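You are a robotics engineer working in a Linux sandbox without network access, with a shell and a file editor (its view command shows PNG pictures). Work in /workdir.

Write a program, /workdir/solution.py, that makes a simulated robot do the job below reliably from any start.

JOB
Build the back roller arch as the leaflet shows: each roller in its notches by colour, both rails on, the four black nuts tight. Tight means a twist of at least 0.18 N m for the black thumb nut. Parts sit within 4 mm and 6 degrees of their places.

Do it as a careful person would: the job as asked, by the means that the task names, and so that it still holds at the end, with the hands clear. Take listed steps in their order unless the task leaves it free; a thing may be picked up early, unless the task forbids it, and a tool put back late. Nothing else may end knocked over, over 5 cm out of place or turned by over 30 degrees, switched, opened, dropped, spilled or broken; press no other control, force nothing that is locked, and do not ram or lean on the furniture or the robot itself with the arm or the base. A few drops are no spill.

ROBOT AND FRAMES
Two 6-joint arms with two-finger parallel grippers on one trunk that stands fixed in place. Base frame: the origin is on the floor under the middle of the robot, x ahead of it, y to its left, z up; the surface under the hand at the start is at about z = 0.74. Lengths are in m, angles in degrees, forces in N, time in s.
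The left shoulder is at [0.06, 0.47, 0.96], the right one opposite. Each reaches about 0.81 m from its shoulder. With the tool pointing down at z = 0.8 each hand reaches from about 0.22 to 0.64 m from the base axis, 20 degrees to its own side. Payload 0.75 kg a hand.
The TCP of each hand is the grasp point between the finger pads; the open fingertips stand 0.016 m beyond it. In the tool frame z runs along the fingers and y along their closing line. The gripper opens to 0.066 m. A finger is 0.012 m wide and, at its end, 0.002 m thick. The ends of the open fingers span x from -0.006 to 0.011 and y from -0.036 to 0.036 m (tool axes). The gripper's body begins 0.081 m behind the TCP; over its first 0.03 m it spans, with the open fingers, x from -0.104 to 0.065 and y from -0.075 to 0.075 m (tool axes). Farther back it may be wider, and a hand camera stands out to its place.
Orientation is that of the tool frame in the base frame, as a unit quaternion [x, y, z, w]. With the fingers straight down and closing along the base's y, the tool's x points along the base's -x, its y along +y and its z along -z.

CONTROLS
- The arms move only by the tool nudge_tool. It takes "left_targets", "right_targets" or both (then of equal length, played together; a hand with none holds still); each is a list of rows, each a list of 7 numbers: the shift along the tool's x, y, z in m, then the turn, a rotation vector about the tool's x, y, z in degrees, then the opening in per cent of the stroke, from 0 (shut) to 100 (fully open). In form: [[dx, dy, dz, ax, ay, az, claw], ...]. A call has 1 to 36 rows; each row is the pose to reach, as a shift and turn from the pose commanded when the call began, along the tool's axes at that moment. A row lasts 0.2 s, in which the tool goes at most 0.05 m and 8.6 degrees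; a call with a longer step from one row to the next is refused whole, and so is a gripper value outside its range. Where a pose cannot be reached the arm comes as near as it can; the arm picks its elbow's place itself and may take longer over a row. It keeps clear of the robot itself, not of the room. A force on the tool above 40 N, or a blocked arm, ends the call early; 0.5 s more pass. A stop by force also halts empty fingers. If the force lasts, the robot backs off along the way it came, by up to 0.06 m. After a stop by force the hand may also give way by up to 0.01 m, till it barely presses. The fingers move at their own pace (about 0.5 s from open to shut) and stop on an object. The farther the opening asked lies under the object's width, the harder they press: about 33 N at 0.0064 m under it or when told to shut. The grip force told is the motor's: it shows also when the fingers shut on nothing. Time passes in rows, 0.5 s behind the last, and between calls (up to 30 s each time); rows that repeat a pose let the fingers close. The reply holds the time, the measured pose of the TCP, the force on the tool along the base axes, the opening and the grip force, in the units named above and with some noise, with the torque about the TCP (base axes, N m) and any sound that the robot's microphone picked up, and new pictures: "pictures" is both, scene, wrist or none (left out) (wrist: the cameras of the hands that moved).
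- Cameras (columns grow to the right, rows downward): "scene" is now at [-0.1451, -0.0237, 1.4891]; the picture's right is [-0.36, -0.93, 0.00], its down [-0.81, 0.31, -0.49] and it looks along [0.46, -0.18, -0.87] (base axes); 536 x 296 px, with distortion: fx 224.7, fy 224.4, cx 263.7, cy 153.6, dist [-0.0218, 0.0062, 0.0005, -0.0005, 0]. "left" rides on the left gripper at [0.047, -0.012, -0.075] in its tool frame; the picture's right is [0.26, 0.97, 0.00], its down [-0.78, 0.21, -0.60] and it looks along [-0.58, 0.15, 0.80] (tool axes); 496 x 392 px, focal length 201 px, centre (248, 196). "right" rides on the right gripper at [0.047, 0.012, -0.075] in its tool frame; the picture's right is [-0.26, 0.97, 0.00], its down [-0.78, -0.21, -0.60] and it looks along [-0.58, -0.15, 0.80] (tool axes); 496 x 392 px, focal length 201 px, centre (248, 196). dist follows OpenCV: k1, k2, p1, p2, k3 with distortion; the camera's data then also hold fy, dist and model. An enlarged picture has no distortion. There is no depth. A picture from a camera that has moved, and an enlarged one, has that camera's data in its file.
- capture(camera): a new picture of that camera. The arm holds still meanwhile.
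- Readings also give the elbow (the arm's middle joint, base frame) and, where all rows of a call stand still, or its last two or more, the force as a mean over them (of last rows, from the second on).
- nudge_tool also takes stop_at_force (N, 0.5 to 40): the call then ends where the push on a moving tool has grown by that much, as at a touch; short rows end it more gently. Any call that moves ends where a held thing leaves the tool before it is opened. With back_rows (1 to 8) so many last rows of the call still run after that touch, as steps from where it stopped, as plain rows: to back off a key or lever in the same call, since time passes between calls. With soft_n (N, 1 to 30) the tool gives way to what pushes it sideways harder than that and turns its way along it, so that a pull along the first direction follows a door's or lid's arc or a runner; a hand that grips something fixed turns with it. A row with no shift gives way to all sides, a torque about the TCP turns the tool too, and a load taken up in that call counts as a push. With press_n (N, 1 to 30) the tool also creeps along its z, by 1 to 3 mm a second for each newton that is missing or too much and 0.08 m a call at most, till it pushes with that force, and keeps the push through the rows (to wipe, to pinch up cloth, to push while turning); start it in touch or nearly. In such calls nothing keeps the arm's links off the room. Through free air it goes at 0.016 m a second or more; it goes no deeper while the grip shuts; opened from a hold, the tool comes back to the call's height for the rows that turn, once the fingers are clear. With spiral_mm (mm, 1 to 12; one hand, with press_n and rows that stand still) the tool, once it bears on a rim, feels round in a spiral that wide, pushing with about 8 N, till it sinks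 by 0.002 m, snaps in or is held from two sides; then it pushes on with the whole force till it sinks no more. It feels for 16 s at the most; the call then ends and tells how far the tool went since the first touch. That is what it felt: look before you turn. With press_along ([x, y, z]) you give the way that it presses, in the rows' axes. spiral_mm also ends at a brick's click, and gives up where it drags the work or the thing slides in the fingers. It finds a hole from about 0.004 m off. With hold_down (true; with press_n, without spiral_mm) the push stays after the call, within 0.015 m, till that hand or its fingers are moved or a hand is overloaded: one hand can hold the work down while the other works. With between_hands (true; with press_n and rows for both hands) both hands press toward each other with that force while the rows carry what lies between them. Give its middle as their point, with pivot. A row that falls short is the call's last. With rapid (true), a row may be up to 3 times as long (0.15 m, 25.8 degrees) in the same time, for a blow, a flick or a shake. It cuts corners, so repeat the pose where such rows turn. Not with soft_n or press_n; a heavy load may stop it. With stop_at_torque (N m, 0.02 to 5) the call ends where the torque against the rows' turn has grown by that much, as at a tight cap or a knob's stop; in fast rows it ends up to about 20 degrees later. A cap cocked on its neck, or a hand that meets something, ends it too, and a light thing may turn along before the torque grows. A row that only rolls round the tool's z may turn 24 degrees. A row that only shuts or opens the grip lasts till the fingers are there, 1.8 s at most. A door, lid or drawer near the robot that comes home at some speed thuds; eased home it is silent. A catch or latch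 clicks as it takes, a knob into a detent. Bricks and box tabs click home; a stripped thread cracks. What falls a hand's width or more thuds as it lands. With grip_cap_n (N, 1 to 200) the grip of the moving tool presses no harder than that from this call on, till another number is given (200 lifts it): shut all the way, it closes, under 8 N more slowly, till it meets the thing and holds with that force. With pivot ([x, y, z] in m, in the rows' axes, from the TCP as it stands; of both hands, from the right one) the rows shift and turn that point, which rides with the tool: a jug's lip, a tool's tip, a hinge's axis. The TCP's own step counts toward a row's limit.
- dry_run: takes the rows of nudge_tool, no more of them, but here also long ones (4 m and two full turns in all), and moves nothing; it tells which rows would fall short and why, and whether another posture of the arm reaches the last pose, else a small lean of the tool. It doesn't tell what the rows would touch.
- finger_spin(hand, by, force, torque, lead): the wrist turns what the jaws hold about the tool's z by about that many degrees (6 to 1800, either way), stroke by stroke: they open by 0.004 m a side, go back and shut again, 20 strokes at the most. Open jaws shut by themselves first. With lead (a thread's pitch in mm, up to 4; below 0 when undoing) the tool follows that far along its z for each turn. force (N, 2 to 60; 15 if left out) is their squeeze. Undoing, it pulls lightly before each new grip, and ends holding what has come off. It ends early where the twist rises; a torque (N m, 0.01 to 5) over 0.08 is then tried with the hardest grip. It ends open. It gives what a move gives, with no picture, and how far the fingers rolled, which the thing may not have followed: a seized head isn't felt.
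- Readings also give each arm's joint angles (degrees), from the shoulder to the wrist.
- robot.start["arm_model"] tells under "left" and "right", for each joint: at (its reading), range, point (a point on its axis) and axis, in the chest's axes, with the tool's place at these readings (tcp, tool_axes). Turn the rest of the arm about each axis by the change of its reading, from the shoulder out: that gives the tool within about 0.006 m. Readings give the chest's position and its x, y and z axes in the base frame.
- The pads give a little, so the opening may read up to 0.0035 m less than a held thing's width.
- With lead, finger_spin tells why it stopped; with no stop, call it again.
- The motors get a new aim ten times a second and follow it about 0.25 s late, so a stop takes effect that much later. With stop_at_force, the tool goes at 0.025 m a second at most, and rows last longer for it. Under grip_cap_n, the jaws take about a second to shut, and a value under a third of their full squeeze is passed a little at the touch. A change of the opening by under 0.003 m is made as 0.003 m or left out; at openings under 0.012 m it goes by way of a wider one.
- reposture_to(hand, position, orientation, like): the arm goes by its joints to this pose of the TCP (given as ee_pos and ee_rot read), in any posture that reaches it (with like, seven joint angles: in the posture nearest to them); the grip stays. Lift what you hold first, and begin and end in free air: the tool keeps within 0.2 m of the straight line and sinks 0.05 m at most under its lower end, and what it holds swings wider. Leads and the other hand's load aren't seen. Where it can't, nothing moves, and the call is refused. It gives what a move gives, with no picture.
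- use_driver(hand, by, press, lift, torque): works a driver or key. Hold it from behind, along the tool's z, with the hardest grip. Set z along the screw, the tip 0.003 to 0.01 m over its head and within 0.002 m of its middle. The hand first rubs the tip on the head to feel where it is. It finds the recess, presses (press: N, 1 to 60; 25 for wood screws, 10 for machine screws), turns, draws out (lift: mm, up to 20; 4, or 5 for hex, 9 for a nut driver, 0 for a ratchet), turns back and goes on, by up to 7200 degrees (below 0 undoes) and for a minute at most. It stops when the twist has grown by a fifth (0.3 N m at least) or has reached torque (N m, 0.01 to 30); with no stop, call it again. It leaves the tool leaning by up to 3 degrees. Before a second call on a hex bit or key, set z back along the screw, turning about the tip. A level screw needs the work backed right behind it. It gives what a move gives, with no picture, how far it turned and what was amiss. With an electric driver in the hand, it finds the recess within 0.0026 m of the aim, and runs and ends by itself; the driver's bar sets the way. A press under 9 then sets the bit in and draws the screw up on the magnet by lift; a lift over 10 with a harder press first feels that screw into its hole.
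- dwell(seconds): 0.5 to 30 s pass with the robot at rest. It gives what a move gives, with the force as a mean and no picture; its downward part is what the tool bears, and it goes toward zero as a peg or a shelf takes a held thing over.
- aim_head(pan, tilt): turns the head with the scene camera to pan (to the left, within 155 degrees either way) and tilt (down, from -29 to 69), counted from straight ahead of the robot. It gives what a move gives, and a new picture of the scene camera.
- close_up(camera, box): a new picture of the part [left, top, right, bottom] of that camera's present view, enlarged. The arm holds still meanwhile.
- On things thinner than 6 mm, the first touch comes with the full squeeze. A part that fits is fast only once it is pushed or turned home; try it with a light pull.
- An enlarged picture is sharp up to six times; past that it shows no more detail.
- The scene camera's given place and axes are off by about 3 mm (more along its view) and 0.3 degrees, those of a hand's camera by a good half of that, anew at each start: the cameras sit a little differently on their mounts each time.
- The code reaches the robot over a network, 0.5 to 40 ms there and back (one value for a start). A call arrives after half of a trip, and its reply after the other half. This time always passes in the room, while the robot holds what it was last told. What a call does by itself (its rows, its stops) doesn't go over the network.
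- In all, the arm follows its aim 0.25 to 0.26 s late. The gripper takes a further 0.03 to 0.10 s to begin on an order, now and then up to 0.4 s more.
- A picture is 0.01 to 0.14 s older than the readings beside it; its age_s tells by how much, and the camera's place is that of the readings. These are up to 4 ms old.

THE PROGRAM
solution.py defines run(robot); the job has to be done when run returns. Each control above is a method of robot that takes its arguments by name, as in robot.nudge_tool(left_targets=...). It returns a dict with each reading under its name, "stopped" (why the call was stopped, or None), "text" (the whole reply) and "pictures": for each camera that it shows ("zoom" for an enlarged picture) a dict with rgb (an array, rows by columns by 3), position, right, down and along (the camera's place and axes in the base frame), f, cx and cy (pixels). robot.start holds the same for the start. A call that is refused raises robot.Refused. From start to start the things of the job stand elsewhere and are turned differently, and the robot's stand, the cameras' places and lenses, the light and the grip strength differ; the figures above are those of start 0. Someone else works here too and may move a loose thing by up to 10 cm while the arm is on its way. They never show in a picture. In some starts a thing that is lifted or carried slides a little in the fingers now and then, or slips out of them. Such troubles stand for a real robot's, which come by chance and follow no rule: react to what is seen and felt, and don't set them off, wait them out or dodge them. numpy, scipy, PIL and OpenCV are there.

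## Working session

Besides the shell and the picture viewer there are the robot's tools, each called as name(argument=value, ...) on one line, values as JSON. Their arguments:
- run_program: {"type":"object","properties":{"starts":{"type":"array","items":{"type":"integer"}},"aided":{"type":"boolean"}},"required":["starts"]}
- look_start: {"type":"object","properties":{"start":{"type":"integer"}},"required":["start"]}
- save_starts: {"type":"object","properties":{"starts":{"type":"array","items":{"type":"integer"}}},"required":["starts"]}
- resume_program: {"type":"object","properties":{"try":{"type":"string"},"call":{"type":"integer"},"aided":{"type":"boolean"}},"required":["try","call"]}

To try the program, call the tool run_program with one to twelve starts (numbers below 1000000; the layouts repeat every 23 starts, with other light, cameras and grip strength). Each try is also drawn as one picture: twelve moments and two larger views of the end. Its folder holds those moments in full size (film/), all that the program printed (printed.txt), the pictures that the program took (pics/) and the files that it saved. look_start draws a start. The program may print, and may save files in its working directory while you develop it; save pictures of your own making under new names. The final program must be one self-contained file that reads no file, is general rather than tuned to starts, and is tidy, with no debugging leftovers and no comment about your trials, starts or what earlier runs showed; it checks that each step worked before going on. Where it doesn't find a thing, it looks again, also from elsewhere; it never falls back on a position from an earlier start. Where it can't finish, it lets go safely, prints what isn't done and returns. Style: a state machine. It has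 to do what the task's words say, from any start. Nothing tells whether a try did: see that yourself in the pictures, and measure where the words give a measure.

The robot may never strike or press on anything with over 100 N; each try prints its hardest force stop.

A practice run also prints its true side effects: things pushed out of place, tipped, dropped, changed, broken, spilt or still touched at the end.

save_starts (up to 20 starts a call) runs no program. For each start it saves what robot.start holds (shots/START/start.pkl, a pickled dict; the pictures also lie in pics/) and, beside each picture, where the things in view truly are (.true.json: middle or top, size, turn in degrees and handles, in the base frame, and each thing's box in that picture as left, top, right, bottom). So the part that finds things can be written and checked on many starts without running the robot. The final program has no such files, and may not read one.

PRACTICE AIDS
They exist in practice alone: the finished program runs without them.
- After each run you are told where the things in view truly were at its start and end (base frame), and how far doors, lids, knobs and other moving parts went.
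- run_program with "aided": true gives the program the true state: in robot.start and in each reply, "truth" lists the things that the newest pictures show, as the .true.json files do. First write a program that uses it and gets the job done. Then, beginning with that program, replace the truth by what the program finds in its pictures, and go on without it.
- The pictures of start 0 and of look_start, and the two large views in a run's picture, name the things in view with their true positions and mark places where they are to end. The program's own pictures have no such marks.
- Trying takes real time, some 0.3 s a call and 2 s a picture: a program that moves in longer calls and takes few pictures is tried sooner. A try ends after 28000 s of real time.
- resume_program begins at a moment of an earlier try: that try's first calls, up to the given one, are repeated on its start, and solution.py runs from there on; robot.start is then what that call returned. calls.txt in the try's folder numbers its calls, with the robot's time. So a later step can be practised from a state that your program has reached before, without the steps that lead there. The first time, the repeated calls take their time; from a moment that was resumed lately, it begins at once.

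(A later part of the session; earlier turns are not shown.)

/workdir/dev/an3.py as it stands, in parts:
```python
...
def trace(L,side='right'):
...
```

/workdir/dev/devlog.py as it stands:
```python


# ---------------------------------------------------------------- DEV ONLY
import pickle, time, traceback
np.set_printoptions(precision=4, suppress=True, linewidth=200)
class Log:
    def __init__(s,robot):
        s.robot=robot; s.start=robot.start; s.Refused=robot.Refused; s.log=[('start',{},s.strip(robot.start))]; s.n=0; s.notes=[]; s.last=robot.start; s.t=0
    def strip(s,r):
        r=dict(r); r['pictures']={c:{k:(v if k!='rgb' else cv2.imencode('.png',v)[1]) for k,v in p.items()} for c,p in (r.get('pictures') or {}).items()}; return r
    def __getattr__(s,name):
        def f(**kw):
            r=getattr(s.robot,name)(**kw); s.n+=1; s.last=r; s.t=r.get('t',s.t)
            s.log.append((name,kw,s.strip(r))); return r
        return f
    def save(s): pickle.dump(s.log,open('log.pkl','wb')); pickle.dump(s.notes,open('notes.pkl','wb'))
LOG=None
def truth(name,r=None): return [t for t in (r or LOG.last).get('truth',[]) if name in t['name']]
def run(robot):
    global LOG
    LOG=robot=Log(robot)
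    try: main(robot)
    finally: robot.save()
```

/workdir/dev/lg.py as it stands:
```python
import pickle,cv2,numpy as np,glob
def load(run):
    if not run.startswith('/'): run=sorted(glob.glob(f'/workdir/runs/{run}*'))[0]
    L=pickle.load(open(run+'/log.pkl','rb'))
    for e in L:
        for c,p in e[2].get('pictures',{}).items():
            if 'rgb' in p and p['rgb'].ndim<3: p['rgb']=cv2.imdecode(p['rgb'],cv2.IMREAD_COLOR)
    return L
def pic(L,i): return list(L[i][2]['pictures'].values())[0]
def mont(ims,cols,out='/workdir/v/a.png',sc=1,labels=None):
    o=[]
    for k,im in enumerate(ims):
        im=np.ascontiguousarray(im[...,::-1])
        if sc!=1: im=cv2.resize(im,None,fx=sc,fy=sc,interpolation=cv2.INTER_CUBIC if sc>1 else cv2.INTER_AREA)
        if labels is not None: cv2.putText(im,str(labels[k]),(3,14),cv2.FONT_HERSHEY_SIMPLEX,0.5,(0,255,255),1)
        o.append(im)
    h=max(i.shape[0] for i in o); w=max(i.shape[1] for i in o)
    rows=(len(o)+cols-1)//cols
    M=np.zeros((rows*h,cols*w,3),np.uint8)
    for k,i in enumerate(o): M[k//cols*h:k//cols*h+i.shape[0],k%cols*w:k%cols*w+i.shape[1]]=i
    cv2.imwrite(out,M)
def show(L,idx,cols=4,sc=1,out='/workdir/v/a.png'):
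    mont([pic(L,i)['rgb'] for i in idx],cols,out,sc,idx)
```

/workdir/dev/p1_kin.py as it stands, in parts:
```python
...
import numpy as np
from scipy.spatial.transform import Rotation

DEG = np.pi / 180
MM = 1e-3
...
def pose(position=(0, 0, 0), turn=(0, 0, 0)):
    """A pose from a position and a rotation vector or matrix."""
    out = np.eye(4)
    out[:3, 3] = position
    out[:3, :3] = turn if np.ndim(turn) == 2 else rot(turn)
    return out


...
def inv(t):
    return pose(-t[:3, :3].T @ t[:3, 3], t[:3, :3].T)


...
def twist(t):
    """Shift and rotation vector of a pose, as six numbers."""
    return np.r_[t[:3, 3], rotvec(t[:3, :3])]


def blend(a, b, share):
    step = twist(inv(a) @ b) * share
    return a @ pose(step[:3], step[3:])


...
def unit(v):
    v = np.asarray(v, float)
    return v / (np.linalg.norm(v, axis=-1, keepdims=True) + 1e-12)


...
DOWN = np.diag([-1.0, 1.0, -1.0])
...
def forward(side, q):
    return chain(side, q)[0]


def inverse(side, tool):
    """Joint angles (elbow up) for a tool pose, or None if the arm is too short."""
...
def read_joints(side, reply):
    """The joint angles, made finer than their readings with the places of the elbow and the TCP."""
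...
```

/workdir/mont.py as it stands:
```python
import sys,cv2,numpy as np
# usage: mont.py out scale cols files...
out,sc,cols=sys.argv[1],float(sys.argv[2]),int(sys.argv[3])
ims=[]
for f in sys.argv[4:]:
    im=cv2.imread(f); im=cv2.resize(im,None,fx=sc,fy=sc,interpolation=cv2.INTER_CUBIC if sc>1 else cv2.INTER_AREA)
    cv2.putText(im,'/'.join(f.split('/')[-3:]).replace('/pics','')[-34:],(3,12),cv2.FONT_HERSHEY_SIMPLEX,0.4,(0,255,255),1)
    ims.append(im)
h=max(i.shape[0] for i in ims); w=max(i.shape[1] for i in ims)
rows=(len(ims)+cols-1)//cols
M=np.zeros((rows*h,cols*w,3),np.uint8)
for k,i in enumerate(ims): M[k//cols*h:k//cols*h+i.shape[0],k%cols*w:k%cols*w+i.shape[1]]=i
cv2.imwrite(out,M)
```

```bash
cd /workdir && cat dev/fit2.py dev/fit3.py; ls runs/005_start0/pics | head -80 | tr '\n' ' '; ls runs/004_start0/pics | tr '\n' ' '
```

```text
from geo0 import *
import base0 as B
import pickle
g,V=pickle.load(open('fit1.pkl','rb'))
L=load('006');L5=load('005')
o=np.array([.52,-.115,.74]);Ro=rot([0,0,-np.pi/2])
D={'left':[],'right':[]}
for k,v in enumerate(V):
    LL=L if k<3 else L5; side=LL[v['i']][1]['camera']; r=LL[v['i']-1][2]
    q=np.radians(np.delete(r[side+'_joint angles'],2)); p,R=B.fk(side,q)
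    pe=np.array(r[side+'_ee_pos']);Re=Rot.from_quat(r[side+'_ee_rot']).as_matrix()
    c0=Ro@v['c0']+o;R0=Ro@v['R0'];c=Ro@v['c']+o;R1=Ro@v['R']
    dR=R1@R0.T; tcp=c+dR@(pe-c0)
    print(side,v['i'],np.degrees(q).round(0),'fk',((p-pe)*1000).round(1),'cam',((c-c0)*1000).round(1),'tcp',((tcp-pe)*1000).round(1),'rot',np.degrees(B.rotvec(dR)).round(2),'tool',np.degrees(Re.T@B.rotvec(dR)).round(2))
    D[side].append((q,c0,R0,c,R1,pe,Re))
def axes(side,q):
    s=-B.SIGN[side];R=B.Rz(s*q[0]);A=[np.array([0,0,s]),R[:,1]];P=[B.shoulder(side)]*2
    R=R@B.Ry(q[1]);p=P[0]+R@[.05955,0,.3];A.append(R[:,1]);P.append(p);R=R@B.Ry(q[2]);p=p+R@[0,0,.3];A.append(s*R[:,2]);R=R@B.Rz(s*q[3]);A.append(R[:,1]);R=R@B.Ry(q[4]);A.append(s*R[:,2]);P+=[p]*3
    return np.array(A),np.array(P)
for side in D:
  for mode in range(3):
    A=[];b=[]
    for q,c0,R0,c,R1,pe,Re in D[side]:
        ax,P=axes(side,q);J=np.r_[np.cross(ax,c0-P).T*1000,ax.T*57.3*3]/57.3
        cols=[J,np.r_[np.eye(3),np.zeros((3,3))]]
        tau=np.array([ax[j]@np.cross(pe-P[j],[0,0,-1]) for j in range(6)])
        if mode>=1: cols+=[np.r_[Re,np.zeros((3,3))],np.r_[np.zeros((3,3)),Re*3]]
        if mode>=2: cols+=[(J*tau)[:,[1,2,4]]]
        A.append(np.hstack(cols));b.append(np.r_[(c-c0)*1000,np.degrees(B.rotvec(R1@R0.T))*3])
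    A=np.vstack(A);b=np.concatenate(b);x=np.linalg.solve(A.T@A+.02*np.eye(A.shape[1]),A.T@b)
    r=(b-A@x).reshape(-1,6)/[1,1,1,3,3,3];print(side,mode,x.round(2),'rms',np.sqrt((r**2).mean(0)).round(2))
    if mode==2: print(r.round(2))
from geo0 import *
import base0 as B
exec(open('fit2.py').read().split("for side in D:")[0].replace("print(side","(side"))
def design(side,q,c0,pe,Re):
    ax,P=axes(side,q);J=np.r_[np.cross(ax,c0-P).T*1000,ax.T*57.3*3]/57.3
    tau=np.array([ax[j]@np.cross(pe-P[j],[0,0,-1]) for j in range(6)])
    return np.hstack([J,np.r_[np.eye(3),np.zeros((3,3))],np.r_[Re,np.zeros((3,3))],np.r_[np.zeros((3,3)),Re*3],(J*tau)[:,[1,2,4]]])
A=np.vstack([design('right',q,c0,pe,Re) for q,c0,R0,c,R1,pe,Re in D['right']]);b=np.concatenate([np.r_[(c-c0)*1000,np.degrees(B.rotvec(R1@R0.T))*3] for q,c0,R0,c,R1,pe,Re in D['right']])
X=np.linalg.solve(A.T@A+.05*np.eye(18),A.T@b)
def cviews(idx,o,Ro):
    V=views(L,idx,o,Ro)
    for v in V:
        r=L[v['i']-1][2];side='right';q=np.radians(np.delete(r[side+'_joint angles'],2));p=v['pics'][0]
        d=design(side,q,p['position'],np.array(r[side+'_ee_pos']),Rot.from_quat(r[side+'_ee_rot']).as_matrix())@X
        v['c']=v['c0']=Ro.T@(p['position']+d[:3]/1000-o);v['R']=v['R0']=Ro.T@rot(np.radians(d[3:]/3))@camR(p)
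    return V
class Roller:
    g=dict(sc=.0255,a=.0205,b=.0217,wr=.010,ar=.004,L=.062);fixed=[]
    @classmethod
    def edges(c,g,cam):
        o=[]
        for k in (1,-1):
            S=np.array([g['b'],g['a'],g['b']]);C=np.array([0,k*g['sc'],0]);w=(cam-C)/S;D=np.linalg.norm(w);w/=D
            e1=np.cross(w,[0,1,0]);e1/=np.linalg.norm(e1);e2=np.cross(w,e1);t=np.arange(48)[:,None]*np.pi/24
            P=C+S*(w/D+np.sqrt(1-1/D**2)*(np.cos(t)*e1+np.sin(t)*e2));T=S*(-np.sin(t)*e1+np.cos(t)*e2);o.append((P,T/np.linalg.norm(T,axis=1)[:,None]))
            o+=cyl([0,k*.046,0],[0,k*(g['L']-.001),0],g['ar'],cam,8);o.append(circ([0,k*g['L'],0],g['ar']*.85,12,1))
        o+=cyl([0,-.006,0],[0,.006,0],g['wr'],cam,8)
        return np.vstack([p for p,t in o]),np.vstack([t for p,t in o])
    @classmethod
    def inside(c,g,P,m=.0005):
        s=np.abs(P[...,1]);r=np.hypot(P[...,0],P[...,2])
        return (((s-g['sc'])/(g['a']-m))**2+(r/(g['b']-m))**2<1)|((s<.02)&(r<g['wr']-m))|((s<g['L']-m)&(r<g['ar']-2*m))
class Rail:
    g=dict(t=.009,top=.0505,a=.1485,w=.008,L=.18,hu=.165,hr=.0037,tm=.009);fixed=['L']
    @staticmethod
    def prof(g,u):
        rise=g['top']-g['t'];R=(g['a']**2+rise**2)/2/rise
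        return np.maximum(g['t'],g['top']-R+np.sqrt(np.maximum(R*R-u*u,0)))
    @classmethod
    def edges(c,g,cam):
        o=[];pr=lambda u:c.prof(g,u);L=g['L'];w=g['w']
        for dz in (0,1):
            P,T=seg([-.018,w,0],[L+.018,w,0],45);P[:,2]=pr(P[:,0]);T[:,2]=(pr(P[:,0]+1e-4)-P[:,2])/1e-4;P[:,2]-=dz*np.where(P[:,0]>g['a'],g['t'],g['tm']);o.append((P,T))
            o.append(seg([L,0,g['t']*dz],[L,w,g['t']*dz],3))
        o.append(seg([L,w,0],[L,w,g['t']],3))
        P=np.vstack([p for p,t in o]);T=np.vstack([t for p,t in o]);o=[]
        for m in ([1,1,1],[1,-1,1],[-1,1,1],[-1,-1,1]): o.append((P*m,T*m))
        for k in (1,-1): o.append(circ([k*g['hu'],0,g['t']],g['hr'],16))
        return np.vstack([p for p,t in o]),np.vstack([t for p,t in o])
    @classmethod
    def inside(c,g,P,m=.0004):
        u,v,z=np.abs(P[...,0]),np.abs(P[...,1]),P[...,2];top=c.prof(g,u)
        return (u<g['L']-m)&(v<g['w']-m)&(z<top-m)&(z>top-np.where(u>g['a'],g['t'],g['tm'])+m)
class Nut:
    g=dict(r=.0125,h=.014,hr=.0033,z0=0.0);fixed=[]
    @classmethod
    def edges(c,g,cam):
        o=[circ([0,0,g['h']],g['r'],60),circ([0,0,g['z0']],g['r'],60),circ([0,0,g['h']],g['hr'],24)]
        return np.vstack([p for p,t in o]),np.vstack([t for p,t in o])
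    @classmethod
    def inside(c,g,P,m=.0003):
        return (np.hypot(P[...,0],P[...,1])<g['r']-m)&(P[...,2]<g['h']-m)&(P[...,2]>g['z0']+m)
def fitobj(M,idx,o,Ro,dark,sigs):
    g=dict(M.g);V=cviews(idx,np.array(o),Ro);keys=[k for k in g if k not in M.fixed];x=np.zeros(len(keys)+6+6*len(V));K=len(keys)
    def un(x):
        gg=dict(g,**{k:g[k]+x[j]*.001 for j,k in enumerate(keys)});Q=rot(x[K+3:K+6]*.01)
        return gg,[(Q@(v['c0']+x[K+6+6*a:K+9+6*a]*.001)+x[K:K+3]*.001,Q@rot(x[K+9+6*a:K+12+6*a]*.004)@v['R0']) for a,v in enumerate(V)]
    for sig in sigs:
        gg,C=un(x)
        ms=[[match(M,gg,p,c,R,int(np.ceil(2.5*sig*(p['f']/201)**.8)),sig*(p['f']/201)**.8,dark) for p in v['pics']] for v,(c,R) in zip(V,C)]
        def res(x):
            gg,C=un(x);r=[x[:K+6]*.1,x[K+6:]*1.]
            for v,m,(c,R) in zip(V,ms,C):
                P,_=M.edges(gg,c);r+=[((project(p,c,R,P[i])-q)*n).sum(1)*wt/(p['f']/201)**.6 for p,(i,q,n,wt,off) in zip(v['pics'],m)]
            return np.concatenate(r)
        s=least_squares(res,x,loss='cauchy',f_scale=sig*.6,max_nfev=5);x=s.x
    gg,C=un(x);print(np.median(np.abs(s.fun)).round(2),{k:round(float(x)*1000,2) for k,x in gg.items()},x[K:K+6],np.abs(x[K+6:]).max())
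    for v,(c,R) in zip(V,C): v['c']=c;v['R']=R
    return gg,V
ims=[]
g,V=fitobj(Roller,[22,26,30,11],[.364,-.267,.768],rot([0,0,np.radians(-91)]),True,[3,2,2,1.5,1,1]);ims+=[overlay(Roller,g,v,v['pics'][1]) for v in V[:3]]
g,V=fitobj(Rail,[5,11,16,22,26,30,34,38,42,45,48,51,55,59],[.52,-.376,.74],np.eye(3),False,[3,2,2,1.5,1,1]);ims+=[overlay(Rail,g,v,v['pics'][-1]) for v in V[6:11]]+[overlay(Rail,g,v,v['pics'][0]) for v in V[1:2]]
g,V=fitobj(Nut,[51,55,59,34,38,42,45,48],[.334,-.442,.74],np.eye(3),False,[3,2,2,1.5,1,1]);ims+=[overlay(Nut,g,v,v['pics'][1]) for v in V[:2]]+[overlay(Nut,g,V[6],V[6]['pics'][0],4)[300:692,:496]]
mont(ims,4,sc=.95)
000_left.json 000_left.png 000_right.json 000_right.png 000_scene.json 000_scene.png 004_scene.json 004_scene.png 005_zoom.json 005_zoom.png 006_zoom.json 006_zoom.png 007_zoom.json 007_zoom.png 009_right.json 009_right.png 011_right.json 011_right.png 014_right.json 014_right.png 016_right.json 016_right.png 018_right.json 018_right.png 021_right.json 021_right.png 023_right.json 023_right.png 026_right.json 026_right.png 028_right.json 028_right.png 030_right.json 030_right.png 032_right.json 032_right.png 036_left.json 036_left.png 039_left.json 039_left.png 041_left.json 041_left.png 044_left.json 044_left.png 046_left.json 046_left.png 048_left.json 048_left.png 051_left.json 051_left.png 053_left.json 053_left.png 055_left.json 055_left.png 058_left.json 058_left.png 060_left.json 060_left.png 000_left.json 000_left.png 000_right.json 000_right.png 000_scene.json 000_scene.png 002_scene.json 002_scene.png 003_zoom.json 003_zoom.png 004_zoom.json 004_zoom.png 005_zoom.json 005_zoom.png 
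```

```bash
cd /workdir && python3 mont.py v/a.png 1 2 runs/005_start0/pics/004_scene.png runs/005_start0/pics/005_zoom.png runs/005_start0/pics/006_zoom.png runs/005_start0/pics/007_zoom.png runs/005_start0/pics/014_right.png runs/005_start0/pics/039_left.png
```

```text
(no output)
```

View /workdir/v/a.png

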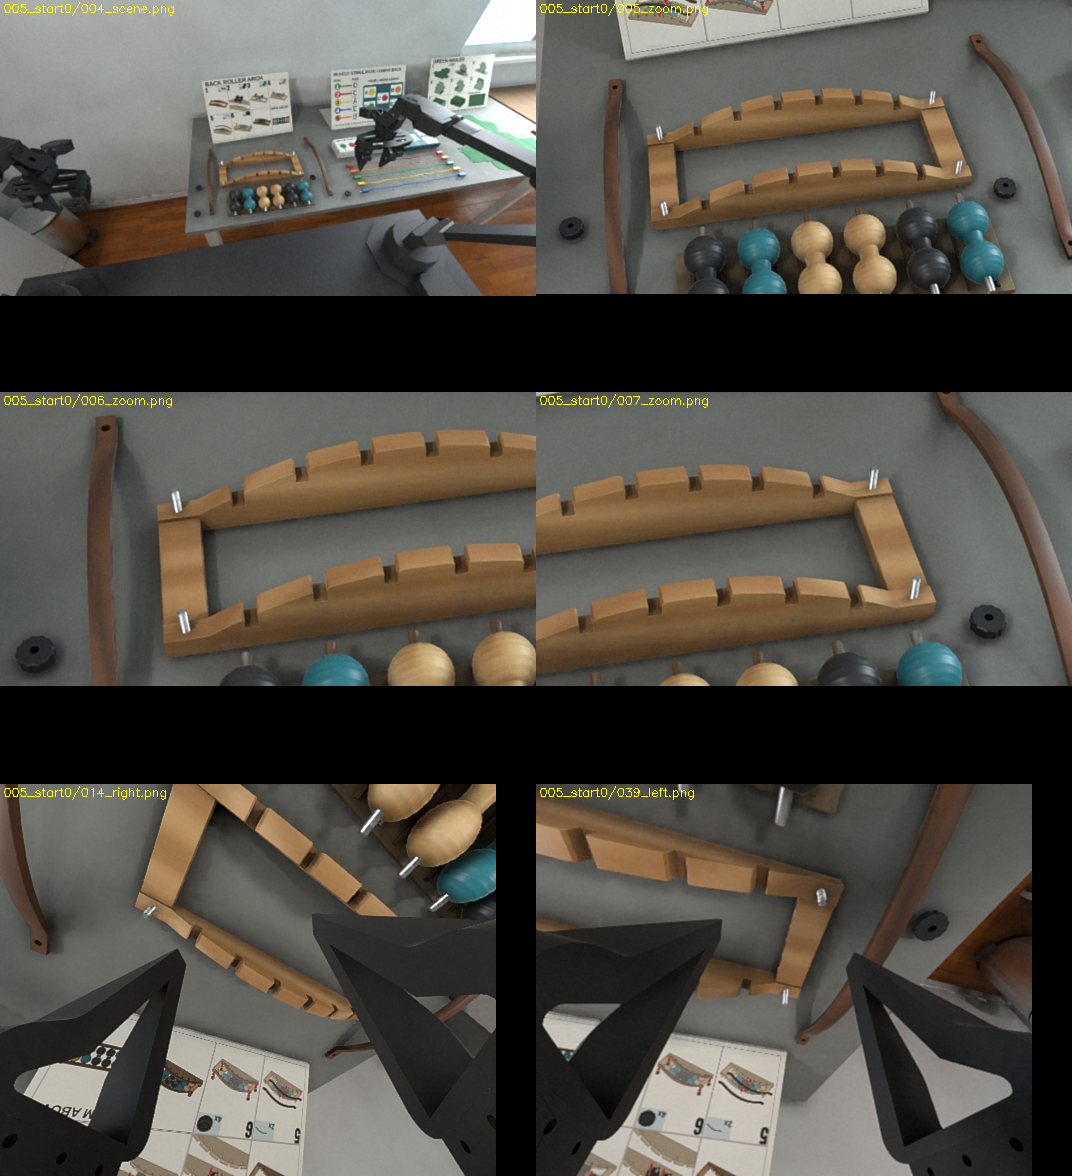

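```bash
cd /workdir && cat > dev/e5.py <<'E'
def main(robot):
    side='right'
    T=pose([.45,-.35,.95],DOWN)
    r=robot.reposture_to(hand=side,position=list(T[:3,3]),orientation=[0,1,0,0]); st={'aim':inverse(side,T)}
    def go(qs):
        A=inv(forward(side,st['aim'])); rows=[]
        for q in qs:
            t=twist(A@forward(side,q)); rows.append([*map(float,t[:3]),*map(float,t[3:]/DEG),100])
        st['aim']=qs[-1]
        r=robot.nudge_tool(**{side+'_targets':rows},pictures='none')
        return (st['aim']-read_joints(side,r))/DEG
    d=np.array([1,0,0,0,0,-1.])*DEG   # pure sideways shift
    e6=np.array([0,0,0,0,0,1.])*DEG
    for name,v in (('shift',None),('roll',e6)):
        if v is None:
            a=forward(side,st['aim']+np.array([1,0,0,0,0,1.])*DEG); b=forward(side,st['aim']+d); c=forward(side,st['aim'])
            v=d if np.linalg.norm(twist(inv(c)@b)[3:])<np.linalg.norm(twist(inv(c)@a)[3:]) else np.array([1,0,0,0,0,1.])*DEG
        for s in (0,.02,.05,.15,.4,1.2):
            go([st['aim']+v*1]*2)
            E=np.array([go([st['aim']+v*s]*2) for k in range(12)])
            print(name,s,'q1',E[:,0].round(2),'q6',E[:,5].round(2),'q3',E[:,2].std().round(3))
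        go([st['aim']-v*k*3 for k in range(1,10)])
        for mode in ('big then small rows','out and back','many rows'):
            E=[]
            for k in range(12):
                q=st['aim']
                if mode[0]=='b': E.append(go([q+v*1,q+v*1.02,q+v*1.04,q+v*1.06,q+v*1.06]))
                if mode[0]=='o': E.append(go([q-v*1.2,q-v*1.2,q-v*.6,q-v*.2,q,q]))
                if mode[0]=='m': E.append(go([q-v*.15*j for j in range(1,9)]))
            E=np.array(E);print(name,mode,'q1',E[:,0].round(2),'q6',E[:,5].round(2),'q3',E[:,2].std().round(3))
E
cat dev/p1_kin.py dev/devlog.py dev/e5.py > solution.py
```

```text
(no output)
```

run_program(starts=[0])

```text
start 0: the program ran to its end; ended at 277 s after 231 calls; force stops 0; side effects: none; picture: runs/009_start0/film.png
truly, at the start (base frame, m): roller frame middle [0.52, -0.115, 0.771], turned -90.0 degrees; beige roller middle [0.367, -0.099, 0.768], turned -91.0 degrees; teal roller middle [0.364, -0.267, 0.768], turned -91.0 degrees; black roller middle [0.369, 0.013, 0.768], turned -91.0 degrees; black roller middle [0.365, -0.211, 0.768], turned -91.0 degrees; teal roller middle [0.368, -0.043, 0.768], turned -91.0 degrees; beige roller middle [0.366, -0.155, 0.768], turned -91.0 degrees; curved keeper rail middle [0.519, 0.103, 0.765], turned 0.0 degrees; curved keeper rail middle [0.52, -0.376, 0.765], turned 0.0 degrees; black thumb nut middle [0.35, 0.156, 0.747], turned 55.0 degrees; black thumb nut middle [0.471, 0.152, 0.747], turned -51.0 degrees; black thumb nut middle [0.334, -0.442, 0.747], turned -178.0 degrees; black thumb nut middle [0.44, -0.33, 0.747], turned 2.0 degrees; ribbed roller rest middle [0.366, -0.127, 0.745], turned -91.0 degrees; green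 plug middle [0.405, -0.518, 0.747], turned -90.0 degrees; yellow plug middle [0.37, -0.518, 0.747], turned -90.0 degrees
truly, at the end (base frame, m): roller frame middle [0.52, -0.115, 0.771], turned -90.0 degrees; beige roller middle [0.367, -0.099, 0.768], turned -91.0 degrees; teal roller middle [0.364, -0.267, 0.768], turned -91.0 degrees; black roller middle [0.369, 0.013, 0.768], turned -91.0 degrees; black roller middle [0.365, -0.211, 0.768], turned -91.0 degrees; teal roller middle [0.368, -0.043, 0.768], turned -91.0 degrees; beige roller middle [0.366, -0.155, 0.768], turned -91.0 degrees; curved keeper rail middle [0.519, 0.103, 0.765], turned 0.0 degrees; curved keeper rail middle [0.52, -0.376, 0.765], turned 0.0 degrees; black thumb nut middle [0.35, 0.156, 0.747], turned 55.0 degrees; black thumb nut middle [0.471, 0.152, 0.747], turned -51.0 degrees; black thumb nut middle [0.334, -0.442, 0.747], turned -178.0 degrees; black thumb nut middle [0.44, -0.33, 0.747], turned 2.0 degrees; orange plug middle [0.44, -0.518, 0.747], turned -90.0 degrees; red plug middle [0.475, -0.518, 0.747], turned -90.0 degrees; green plug middle [0.405, -0.518, 0.747], turned -90.0 degrees
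q1 [0.4  0.46 0.52 0.56 0.48 0.46 0.43 0.48 0.53 0.41 0.46 0.53] q6 [0.37 0.43 0.48 0.53 0.46 0.42 0.37 0.43 0.47 0.4  0.49 0.55] q3 0.066
shift 0.15 q1 [0.46 0.43 0.31 0.44 0.52 0.46 0.5  0.46 0.41 0.38 0.39 0.54] q6 [0.38 0.34 0.27 0.41 0.47 0.52 0.46 0.52 0.43 0.32 0.37 0.52] q3 0.023
shift 0.4 q1 [0.44 0.45 0.54 0.57 0.38 0.47 0.59 0.52 0.54 0.46 0.63 0.55] q6 [0.45 0.42 0.51 0.63 0.43 0.43 0.53 0.55 0.55 0.52 0.54 0.56] q3 0.028
shift 1.2 q1 [0.57 0.57 0.46 0.42 0.54 0.49 0.48 0.5  0.59 0.52 0.5  0.6 ] q6 [0.56 0.52 0.52 0.44 0.45 0.43 0.46 0.54 0.63 0.55 0.53 0.63] q3 0.036
shift big then small rows q1 [0.38 0.47 0.44 0.62 0.61 0.52 0.34 0.28 0.38 0.41 0.44 0.32] q6 [0.41 0.44 0.51 0.57 0.54 0.55 0.26 0.32 0.4  0.34 0.49 0.36] q3 0.037
shift out and back q1 [0.49 0.46 0.56 0.52 0.43 0.46 0.45 0.45 0.51 0.37 0.49 0.44] q6 [0.45 0.44 0.54 0.52 0.36 0.37 0.37 0.37 0.45 0.34 0.45 0.36] q3 0.025
shift many rows q1 [-0.02 -0.03  0.01  0.05 -0.13 -0.07 -0.05  0.03 -0.15 -0.08 -0.26 -0.07] q6 [ 0.15  0.15  0.13  0.24  0.04  0.03  0.14  0.23 -0.06  0.07 -0.13  0.03] q3 0.028
roll 0 q1 [-0.06 -0.06 -0.06 -0.06 -0.05 -0.03 -0.03 -0.03 -0.02 -0.01 -0.01 -0.01] q6 [0.22 0.22 0.22 0.22 0.23 0.24 0.24 0.24 0.24 0.24 0.24 0.24] q3 0.04
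roll 0.02 q1 [ 0.01  0.02  0.02  0.02  0.01  0.02  0.03  0.03  0.02  0.02  0.   -0.01] q6 [0.35 0.38 0.4  0.42 0.43 0.45 0.48 0.5  0.34 0.36 0.1  0.08] q3 0.012
roll 0.05 q1 [0.03 0.03 0.03 0.03 0.03 0.03 0.03 0.03 0.03 0.06 0.06 0.07] q6 [0.45 0.5  0.55 0.6  0.65 0.2  0.25 0.3  0.35 0.28 0.33 0.38] q3 0.019
roll 0.15 q1 [0.06 0.06 0.06 0.06 0.08 0.09 0.11 0.1  0.09 0.08 0.08 0.08] q6 [ 0.55  0.39  0.16  0.31  0.47  0.52  0.64  0.29  0.37 -0.12  0.03  0.18] q3 0.011
roll 0.4 q1 [0.06 0.08 0.08 0.1  0.09 0.1  0.09 0.11 0.11 0.09 0.09 0.11] q6 [0.08 0.39 0.79 0.56 0.12 0.52 0.51 0.78 0.19 0.31 0.71 0.17] q3 0.037
roll 1.2 q1 [0.11 0.11 0.11 0.13 0.11 0.12 0.1  0.12 0.12 0.13 0.11 0.13] q6 [0.49 0.37 0.42 0.3  0.69 0.17 0.   0.19 0.59 0.28 0.1  0.38] q3 0.051
roll big then small rows q1 [0.12 0.11 0.11 0.13 0.1  0.12 0.11 0.11 0.1  0.09 0.12 0.14] q6 [0.33 0.22 0.26 0.24 0.11 0.34 0.54 0.38 0.74 0.12 0.45 0.4 ] q3 0.011
roll out and back q1 [0.09 0.1  0.11 0.09 0.17 0.14 0.14 0.16 0.16 0.15 0.17 0.15] q6 [0.29 0.32 0.64 0.1  0.5  0.4  0.73 0.83 0.3  0.61 0.42 0.3 ] q3 0.031
roll many rows q1 [0.16 0.15 0.11 0.11 0.11 0.12 0.12 0.09 0.11 0.12 0.11 0.09] q6 [-0.2  -0.08  0.13 -0.19  0.12  0.03 -0.38  0.2   0.13 -0.01 -0.27 -0.08] q3 0.041
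```

```bash
cd /workdir && head -3 runs/009_start0/printed.txt; cd dev; python3 - <<'E'
from lg import *
from p1_kin import *
L=load('009')
print(L[1][2]['text'])
print(L[40][2]['text'])
print(L[40][1])
for i in range(1,42):
    print(i,(read_joints('right',L[i][2])/DEG).round(2),L[i][2]['right_ee_pos'],L[i][2]['t'])
E
```

```text
shift 0 q1 [0.24 0.23 0.22 0.22 0.22 0.22 0.19 0.19 0.18 0.18 0.18 0.18] q6 [0.39 0.39 0.39 0.39 0.39 0.39 0.38 0.38 0.38 0.38 0.38 0.38] q3 0.014
shift 0.02 q1 [0.22 0.24 0.26 0.28 0.3  0.31 0.32 0.33 0.35 0.37 0.39 0.41] q6 [0.33 0.35 0.37 0.39 0.41 0.43 0.45 0.47 0.49 0.51 0.53 0.55] q3 0.017
shift 0.05 q1 [0.4  0.46 0.52 0.56 0.48 0.46 0.43 0.48 0.53 0.41 0.46 0.53] q6 [0.37 0.43 0.48 0.53 0.46 0.42 0.37 0.43 0.47 0.4  0.49 0.55] q3 0.066
t: 1.1
left_ee_pos: [0.3469, 0.0599, 0.9648]
left_ee_rot: [0.003, 1.0, 0.008, -0.005]
left_contact_force: [-2.4, 3.9, -0.9]
left_torque: [-0.14, -0.06, -0.04]
left_finger_gap: 0.066
left_finger_force: 0.0
left_joint angles: [55.0, 30.9, 0.0, 63.4, 0.0, 86.8, 54.7]
left_elbow: [0.178, 0.3019, 1.1869]
right_ee_pos: [0.4489, -0.351, 0.9482]
right_ee_rot: [0.001, 1.0, 0.0, -0.003]
right_contact_force: [0.4, -0.6, 1.4]
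right_torque: [-0.03, 0.07, 0.02]
right_finger_gap: 0.066
right_finger_force: 0.0
right_joint angles: [17.0, 12.4, 0.0, 95.5, 0.1, 72.4, 17.0]
right_elbow: [0.1771, -0.4341, 1.2401]
chest position: [-0.0001, -0.0001, 0.96]
chest axes: [[1.0, 0.0, 0.0], [0.0, 1.0, 0.0], [0.0, 0.0, 1.0]]
head pan, tilt: [-21.0, 60.3]
t: 36.7
left_ee_pos: [0.3471, 0.0593, 0.965]
left_ee_rot: [0.003, 1.0, 0.008, -0.004]
left_contact_force: [-1.1, -0.4, -0.4]
left_torque: [-0.06, 0.0, -0.02]
left_finger_gap: 0.066
left_finger_force: 0.2
left_joint angles: [55.1, 31.0, 0.0, 63.1, -0.1, 87.0, 54.7]
left_elbow: [0.1781, 0.301, 1.1861]
right_ee_pos: [0.4403, -0.328, 0.9451]
right_ee_rot: [0.0, 1.0, -0.002, -0.008]
right_contact_force: [-0.8, -0.4, 1.1]
right_torque: [-0.06, 0.13, 0.02]
right_finger_gap: 0.066
right_finger_force: 0.1
right_joint angles: [20.5, 12.8, 0.0, 95.6, 0.1, 72.6, 20.4]
right_elbow: [0.1771, -0.4269, 1.2389]
right joints allow a turn about the tool's z of: [150.0, -190.0]
chest position: [-0.0001, -0.0001, 0.96]
chest axes: [[1.0, 0.0, 0.0], [0.0, 1.0, 0.0], [0.0, 0.0, 1.0]]
head pan, tilt: [-21.0, 60.3]
{'right_targets': [[0.00012713221131427366, 0.0003326174886950084, 0.0, 1.3753015921122193e-16, -9.205356523007357e-16, 4.4139062980501586e-32, 100], [0.00012713221131427366, 0.0003326174886950084, 0.0, 1.3753015921122193e-16, -9.205356523007357e-16, 4.4139062980501586e-32, 100]], 'pictures': 'none'}
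1 [1.698e+01 1.239e+01 9.553e+01 9.000e-02 7.243e+01 1.702e+01] [0.4489, -0.351, 0.9482] 1.1
2 [1.786e+01 1.246e+01 9.555e+01 7.000e-02 7.239e+01 1.771e+01] [0.4471, -0.3452, 0.9476] 2.0
3 [1.786e+01 1.248e+01 9.555e+01 7.000e-02 7.239e+01 1.771e+01] [0.4471, -0.3452, 0.9475] 3.0
4 [1.787e+01 1.248e+01 9.556e+01 7.000e-02 7.238e+01 1.771e+01] [0.447, -0.3451, 0.9474] 3.9
5 [1.788e+01 1.249e+01 9.557e+01 4.000e-02 7.238e+01 1.772e+01] [0.447, -0.3451, 0.9473] 4.8
6 [1.788e+01 1.249e+01 9.557e+01 4.000e-02 7.238e+01 1.772e+01] [0.447, -0.3451, 0.9472] 5.7
7 [1.788e+01 1.249e+01 9.558e+01 5.000e-02 7.238e+01 1.772e+01] [0.4469, -0.3451, 0.9472] 6.6
8 [1.788e+01 1.249e+01 9.559e+01 5.000e-02 7.238e+01 1.772e+01] [0.4469, -0.3451, 0.9471] 7.5
9 [1.792e+01 1.250e+01 9.558e+01 7.000e-02 7.237e+01 1.773e+01] [0.4469, -0.3447, 0.9471] 8.4
10 [1.791e+01 1.251e+01 9.558e+01 8.000e-02 7.238e+01 1.772e+01] [0.4469, -0.3447, 0.947] 9.3
11 [1.792e+01 1.251e+01 9.559e+01 8.000e-02 7.237e+01 1.773e+01] [0.4469, -0.3446, 0.9469] 10.2
12 [1.792e+01 1.251e+01 9.560e+01 8.000e-02 7.238e+01 1.773e+01] [0.4468, -0.3446, 0.9469] 11.2
13 [1.792e+01 1.253e+01 9.559e+01 8.000e-02 7.238e+01 1.773e+01] [0.4468, -0.3446, 0.9468] 12.1
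14 [1.792e+01 1.253e+01 9.560e+01 8.000e-02 7.237e+01 1.773e+01] [0.4468, -0.3446, 0.9467] 13.0
15 [1.890e+01 1.260e+01 9.557e+01 7.000e-02 7.239e+01 1.879e+01] [0.4446, -0.3381, 0.9465] 13.9
16 [1.891e+01 1.259e+01 9.558e+01 7.000e-02 7.239e+01 1.879e+01] [0.4445, -0.3381, 0.9465] 14.8
17 [1.891e+01 1.260e+01 9.559e+01 7.000e-02 7.239e+01 1.879e+01] [0.4445, -0.3381, 0.9464] 15.7
18 [1.890e+01 1.260e+01 9.558e+01 8.000e-02 7.241e+01 1.879e+01] [0.4445, -0.3381, 0.9464] 16.6
19 [1.891e+01 1.261e+01 9.560e+01 8.000e-02 7.241e+01 1.879e+01] [0.4444, -0.3381, 0.9463] 17.6
20 [1.891e+01 1.261e+01 9.560e+01 8.000e-02 7.240e+01 1.879e+01] [0.4444, -0.3381, 0.9462] 18.5
21 [1.892e+01 1.262e+01 9.561e+01 9.000e-02 7.239e+01 1.879e+01] [0.4444, -0.338, 0.9461] 19.4
22 [1.892e+01 1.262e+01 9.562e+01 9.000e-02 7.239e+01 1.879e+01] [0.4443, -0.338, 0.946] 20.3
23 [1.893e+01 1.263e+01 9.561e+01 9.000e-02 7.236e+01 1.880e+01] [0.4445, -0.3378, 0.9459] 21.2
24 [1.893e+01 1.263e+01 9.561e+01 9.000e-02 7.236e+01 1.880e+01] [0.4445, -0.3378, 0.9459] 22.1
25 [1.893e+01 1.265e+01 9.560e+01 9.000e-02 7.237e+01 1.880e+01] [0.4445, -0.3378, 0.9459] 23.0
26 [18.94 12.65 95.61  0.1  72.36 18.8 ] [0.4445, -0.3377, 0.9458] 23.9
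27 [18.94 12.64 95.64  0.1  72.33 18.8 ] [0.4445, -0.3377, 0.9457] 24.8
28 [20.   12.63 95.81  0.12 72.38 20.02] [0.4409, -0.3309, 0.945] 25.8
29 [19.99 12.64 95.76  0.12 72.5  20.02] [0.4407, -0.331, 0.9451] 26.7
30 [19.98 12.71 95.7   0.15 72.54 20.02] [0.4407, -0.3309, 0.9451] 27.6
31 [19.98 12.72 95.69  0.15 72.53 20.02] [0.4408, -0.3309, 0.9451] 28.5
32 [19.98 12.72 95.66  0.15 72.59 20.02] [0.4408, -0.3308, 0.9452] 29.4
33 [2.011e+01 1.274e+01 9.563e+01 8.000e-02 7.259e+01 2.013e+01] [0.4408, -0.3303, 0.9452] 30.3
34 [2.018e+01 1.274e+01 9.563e+01 8.000e-02 7.260e+01 2.023e+01] [0.4406, -0.3298, 0.9453] 31.2
35 [2.027e+01 1.276e+01 9.560e+01 8.000e-02 7.261e+01 2.032e+01] [0.4404, -0.3292, 0.9452] 32.1
36 [2.026e+01 1.279e+01 9.557e+01 9.000e-02 7.262e+01 2.032e+01] [0.4405, -0.3292, 0.9452] 33.0
37 [2.027e+01 1.279e+01 9.557e+01 9.000e-02 7.262e+01 2.032e+01] [0.4405, -0.3291, 0.9452] 34.0
38 [2.043e+01 1.273e+01 9.561e+01 8.000e-02 7.258e+01 2.044e+01] [0.4402, -0.3281, 0.9452] 34.9
39 [2.043e+01 1.282e+01 9.554e+01 9.000e-02 7.263e+01 2.040e+01] [0.4402, -0.328, 0.9452] 35.8
40 [20.42 12.83 95.54  0.11 72.6  20.39] [0.4403, -0.328, 0.9451] 36.7
41 [2.158e+01 1.283e+01 9.557e+01 6.000e-02 7.258e+01 2.152e+01] [0.4375, -0.3206, 0.9448] 37.6
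```

```bash
cd /workdir/dev && python3 - <<'E'
from an3 import *
np.set_printoptions(precision=3,suppress=True,linewidth=200)
for run in ('007_start0','007_start5'):
    T=trace(load(run))
    for seg in (slice(3,127),slice(130,254),slice(258,380)):
        S=T[seg];e=np.array([np.degrees(t[3]-t[2]) for t in S]);tau=np.array([t[4] for t in S])
        print(run,'K Nm/deg',np.array([np.polyfit(e[:,j],tau[:,j],1)[0] for j in range(6)]),'r',np.array([np.corrcoef(e[:,j],tau[:,j])[0,1] for j in range(6)]),'tau range',np.percentile(tau,95,0)-np.percentile(tau,5,0), 'mid',np.median(tau,0))
E
python3 - <<'E'
import pickle,numpy as np,cv2
A={}
for s in ('left','right'):
    ims=[pickle.load(open(f'/workdir/shots/{k}/start.pkl','rb'))['pictures'][s]['rgb'] for k in range(23)]
    A[s]=np.percentile(np.array(ims),60,axis=0)
im=np.hstack([A['left'],A['right']]); im=(255*(im/255)**.55).astype(np.uint8)
cv2.imwrite('/workdir/v/a.png',cv2.resize(im[120:,:,::-1],None,fx=1.6,fy=1.6,interpolation=cv2.INTER_CUBIC))
E
```

```text
007_start0 K Nm/deg [-0.208 -0.13  -2.604 -0.18   1.731 -0.055] r [-0.127 -0.157 -0.842 -0.206  0.536 -0.318] tau range [0.803 1.894 3.454 0.348 2.261 0.07 ] mid [-0.042  0.272 -0.097 -0.006 -0.154 -0.001]
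007_start0 K Nm/deg [-0.202 -0.29  -2.236 -0.169  1.102  0.007] r [-0.201 -0.262 -0.885 -0.24   0.457  0.049] tau range [0.64  1.977 2.88  0.278 1.805 0.096] mid [-0.032  0.08  -0.322 -0.012 -0.039 -0.009]
007_start0 K Nm/deg [ 0.035  0.613 -2.357 -0.2    3.201 -0.006] r [ 0.024  0.718 -0.662 -0.274  0.494 -0.051] tau range [0.907 2.333 4.64  0.3   4.028 0.076] mid [ 0.028  0.475  0.569  0.003  0.127 -0.003]
007_start5 K Nm/deg [-0.069 -0.148 -2.484 -0.204  1.787 -0.02 ] r [-0.042 -0.167 -0.859 -0.27   0.521 -0.166] tau range [0.737 1.822 3.406 0.296 2.22  0.086] mid [ 0.018  0.158 -0.179 -0.005 -0.194 -0.009]
007_start5 K Nm/deg [-0.086 -0.241 -2.128 -0.099  0.556 -0.002] r [-0.063 -0.225 -0.793 -0.127  0.236 -0.015] tau range [0.628 1.873 2.965 0.287 1.763 0.085] mid [-0.015  0.036 -0.408 -0.017 -0.112 -0.   ]
007_start5 K Nm/deg [-0.137  0.742 -2.685 -0.082  2.201  0.017] r [-0.065  0.697 -0.677 -0.114  0.347  0.158] tau range [0.973 2.474 4.487 0.333 3.869 0.067] mid [ 0.011  0.491  1.028 -0.011  0.485  0.002]
```

View /workdir/v/a.png

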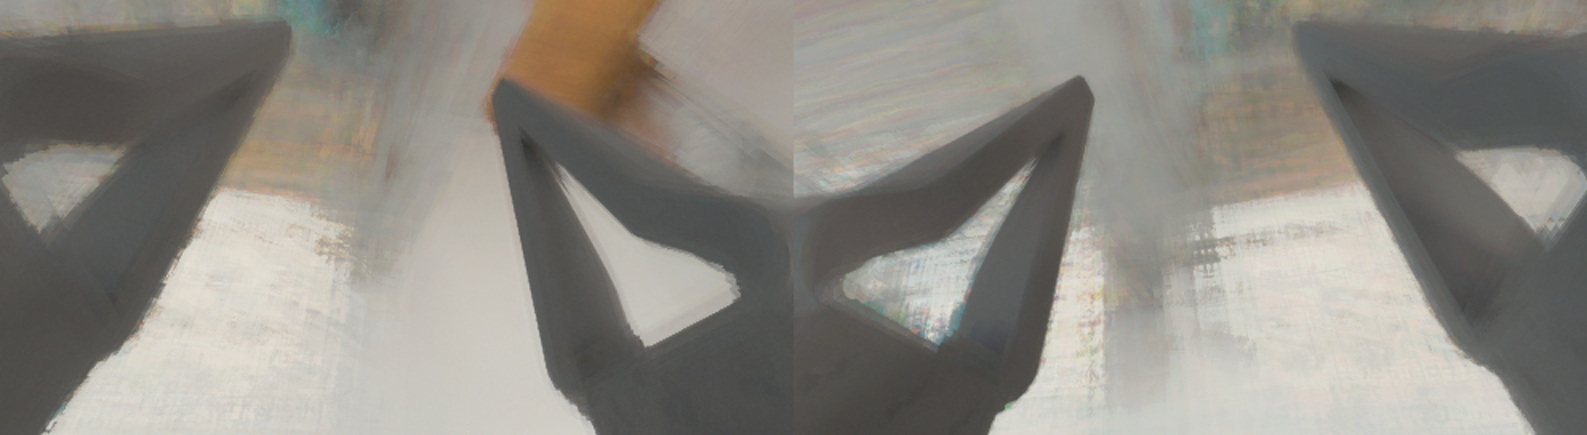

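```bash
cd /workdir/dev && python3 - <<'E'
s=open('p1_kin.py').read()
s=s.replace("from scipy.spatial.transform","from scipy.spatial import ConvexHull\nfrom scipy.spatial.transform")
s=s.replace('''def blend(a, b, share):
    step = twist(inv(a) @ b) * share
    return a @ pose(step[:3], step[3:])
''','''def untwist(six):
    return pose(six[:3], six[3:])


def adjoint(t):
    """Takes a small twist in the pose's own axes to the same twist in the base frame."""
    r = t[:3, :3]
    return np.block([[r, np.cross(t[:3, 3], r.T).T], [np.zeros((3, 3)), r]])


def blend(a, b, share):
    return a @ untwist(twist(inv(a) @ b) * share)
''')
open('p1_kin.py','w').write(s)
E
cat > p2_shapes.py <<'E'
# ---------------------------------------------------------------- shapes of the parts (drawn in mm)

def line(a, b, count):
    """Points along an edge, each followed by its tangent."""
    a, b = np.array(a, float), np.array(b, float)
    share = ((np.arange(count) + 0.5) / count * 0.8 + 0.1)[:, None]
    return np.hstack([a + share * (b - a), np.tile(unit(b - a), (count, 1))])


def ring(centre, axis, radius, count):
    first = unit(np.cross(axis, (0.6, 0.64, 0.48)))
    second = np.cross(unit(axis), first)
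    angle = np.arange(count)[:, None] * 2 * np.pi / count
    return np.hstack([centre + radius * (np.cos(angle) * first + np.sin(angle) * second),
                      np.cos(angle) * second - np.sin(angle) * first])


def flanks(a, b, radius, eye, count):
    """The outline of a rod as seen from the eye."""
    a, b = np.array(a, float), np.array(b, float)
    along = unit(b - a)
    out = eye - a - along * ((eye - a) @ along)
    near = min(radius / (np.linalg.norm(out) + 1e-9), 0.99)
    sides = [radius * (near * unit(out) + k * np.sqrt(1 - near ** 2) * np.cross(along, unit(out))) for k in (1, -1)]
    return np.vstack([line(a + side, b + side, count) for side in sides])


def horizon(centre, radius, eye, count):
    """The outline of a ball as seen from the eye."""
    out = eye - centre
    near = min(radius / np.linalg.norm(out), 0.99)
    return ring(centre + radius * near * unit(out), out, radius * np.sqrt(1 - near ** 2), count)


def fourfold(edges):
    return np.vstack([np.vstack(edges) * [u, v, 1, u, v, 1] for u in (1, -1) for v in (1, -1)])


def solid(points):
    """The faces of the convex body round these points, in m."""
    return np.unique(np.round(ConvexHull(np.array(points, float) * MM).equations, 6), axis=0)


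def box(xs, ys, zs):
    return solid(list(itertools.product(xs, ys, zs)))


def rod(a, b, radius):
    return solid(np.vstack([ring(end, np.subtract(b, a), radius, 10)[:, :3] for end in (a, b)]))


def arc(u):
    """How far the arch stands above its flat ends."""
    rise, half = 41.5, 148.4
    radius = (half ** 2 + rise ** 2) / (2 * rise)
    return np.maximum(0, rise - radius + np.sqrt(radius ** 2 - np.square(u)))


def arc_edge(start, end, v, base, count):
    edge = line((start, v, 0), (end, v, 0), count)
    edge[:, 2] = base + arc(edge[:, 0])
    edge[:, 5] = arc(edge[:, 0] + 0.5) - arc(edge[:, 0] - 0.5)
    return edge


class Frame:
    """x runs along the arch, y across it; the origin is on the table."""
    LENGTH, OUTER, INNER, FOOT, FLAT, BAR, BAR_TOP = 180.0, 64.0, 48.2, 2.8, 20.2, 150.0, 17.0
    NOTCHES, NOTCH_HALF = ((24.0, 49.7), (72.0, 41.1), (120.0, 23.7)), 4.8
    STUD, STUD_RADIUS, STUD_TOP = (165.1, 56.0), 2.9, 41.1

    def __init__(self):
        half, sides = self.NOTCH_HALF, (self.INNER, self.OUTER)
        cuts = [u + k * half for u, _ in self.NOTCHES for k in (-1, 1)]
        teeth = list(zip([0] + cuts[1::2], cuts[::2] + [148.4])) + [(148.4, self.LENGTH)]
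        edges = [arc_edge(a, b, v, self.FLAT, int((b - a) / 6) + 1) for v in sides for a, b in teeth]
        for (u, floor), k in itertools.product(self.NOTCHES, (-half, half)):
            lip = self.FLAT + arc(u + k)
            edges += [line((u + k, v, floor), (u + k, v, lip - 1), 2) for v in sides]
            edges += [line((u + k, self.INNER, lip), (u + k, self.OUTER, lip), 3)]
        edges += [line((u - half, v, floor), (u + half, v, floor), 2) for u, floor in self.NOTCHES for v in sides]
        end = self.LENGTH
        edges += [line((0, self.OUTER, self.FOOT), (end, self.OUTER, self.FOOT), 16),
                  line((0, self.INNER, self.FOOT), (self.BAR, self.INNER, self.FOOT), 12),
                  line((end, self.INNER, self.FLAT), (end, self.OUTER, self.FLAT), 4),
                  line((end, self.OUTER, self.FOOT), (end, self.OUTER, self.FLAT), 4)]
        edges += [line((u, 0, z), (u, self.INNER, z), 7) for u in (self.BAR, end) for z in (self.FOOT, self.BAR_TOP)]
        edges += [ring((*self.STUD, self.STUD_TOP), (0, 0, 1), 0.8 * self.STUD_RADIUS, 8)]
        self.fixed = fourfold(edges)
        self.studs = [(u * self.STUD[0], v * self.STUD[1]) for u in (1, -1) for v in (1, -1)]
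        self.solids = [rod((*stud, self.FLAT), (*stud, self.STUD_TOP - 0.5), 2.3) for stud in self.studs]
        for k in (1, -1):
            self.solids += [box((k * self.BAR, k * end), (-self.INNER, self.INNER), (self.FOOT, self.BAR_TOP))]
            for wall in np.outer((1, -1), sides):
                self.solids += [solid([(k * u, v, z) for u in (a - 1e-3, (a + b) / 2, b) for v in wall
                                       for z in (self.FOOT, self.FLAT + arc(u))]) for a, b in teeth]
                self.solids += [box((k * (u - half), k * (u + half)), wall, (self.FOOT, floor))
                                for u, floor in self.NOTCHES]

    def edges(self, eye):
        return np.vstack([self.fixed] + [flanks((*stud, self.FLAT), (*stud, self.STUD_TOP - 1), self.STUD_RADIUS, eye, 6)
                                         for stud in self.studs])


class Roller:
    """y runs along the axle; the origin is in the waist."""
    BALL, BALL_AT, WAIST, AXLE, END = 21.8, 26.0, 10.0, 3.9, 62.0

    def __init__(self):
        slices = np.linspace(-1.25, 1.25, 6)
        ball = np.vstack([ring((0, self.BALL * np.sin(a), 0), (0, 1, 0), self.BALL * np.cos(a), 12)[:, :3]
                          for a in slices])
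        self.solids = [solid(ball + (0, k * self.BALL_AT, 0)) for k in (1, -1)]
        self.solids += [rod((0, -10, 0), (0, 10, 0), self.WAIST), rod((0, -61, 0), (0, 61, 0), 3.3)]

    def edges(self, eye):
        edges = [flanks((0, -6, 0), (0, 6, 0), self.WAIST, eye, 4)]
        for k in (1, -1):
            edges += [horizon(np.array([0, k * self.BALL_AT, 0]), self.BALL, eye, 40),
                      flanks((0, k * 47, 0), (0, k * (self.END - 1), 0), self.AXLE, eye, 6),
                      ring((0, k * self.END, 0), (0, 1, 0), 0.85 * self.AXLE, 8)]
        return np.vstack(edges)


class Rail:
    """x runs along the rail; the origin is in the plane of the flat ends' undersides."""
    LENGTH, HALF, THICK, HOLE, HOLE_RADIUS = 180.0, 8.0, 8.6, 165.1, 3.7

    def __init__(self):
        end, half = self.LENGTH, self.HALF
        edges = [arc_edge(-18, end + 18, half, z, 36) for z in (0, self.THICK)]
        edges += [line((end, 0, z), (end, half, z), 3) for z in (0, self.THICK)]
        edges += [line((end, half, 0), (end, half, self.THICK), 3)]
        self.fixed = np.vstack([fourfold(edges)] + [ring((k * self.HOLE, 0, self.THICK), (0, 0, 1), self.HOLE_RADIUS, 16)
                                                    for k in (1, -1)])
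        joints = np.r_[-end, np.linspace(-148.4, 148.4, 13), end]
        self.solids = [solid([(u, v, arc(u) + z) for u in ends for v in (-half, half) for z in (0.3, self.THICK)])
                       for ends in zip(joints, joints[1:])]

    def edges(self, eye):
        return self.fixed


class Nut:
    """The origin is in the middle of the underside."""
    RADIUS, TOP, KNOB, BORE = 12.5, 14.0, 4.5, 3.2

    def __init__(self):
        self.solids = [rod((0, 0, self.KNOB), (0, 0, self.TOP), self.RADIUS)]

    def edges(self, eye):
        up = (0, 0, 1)
        return np.vstack([ring((0, 0, self.TOP), up, self.RADIUS, 36), ring((0, 0, self.KNOB), up, self.RADIUS, 36),
                          ring((0, 0, self.TOP), up, self.BORE, 20),
                          flanks((0, 0, self.KNOB), (0, 0, self.TOP), self.RADIUS, eye, 5)])


FRAME, ROLLER, RAIL, NUT = Frame(), Roller(), Rail(), Nut()


E
cat > fing.py <<'E'
exec(open('p1_kin.py').read())
import pickle
from scipy.optimize import least_squares
np.set_printoptions(precision=2,suppress=True,linewidth=200)
for s in ('left','right'):
    Ms=[]
    for k in range(23):
        r=pickle.load(open(f'/workdir/shots/{k}/start.pkl','rb'));p=r['pictures'][s]
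        C=pose(p['position'],np.c_[p['right'],p['down'],p['along']]);T=forward(s,read_joints(s,r));Ms.append(twist(inv(T)@C))
    Ms=np.array(Ms);print(s,Ms.mean(0)[:3]*1000,(Ms.mean(0)[3:]*1e3),Ms.std(0)*1000,p['f'],p['cx'],p['cy'],r[s+'_finger_gap'])
E
python3 fing.py
```

```text
left [ 47.39 -12.4  -75.37] [-544.18 -418.92 1263.52] [0.55 0.49 0.15 0.74 0.93 1.01] 200.9 248.0 196.0 0.0659
right [ 47.07  12.37 -75.58] [-448.17 -583.38 1759.79] [0.4  0.43 0.15 0.91 0.98 1.11] 200.9 248.0 196.0 0.0659
```

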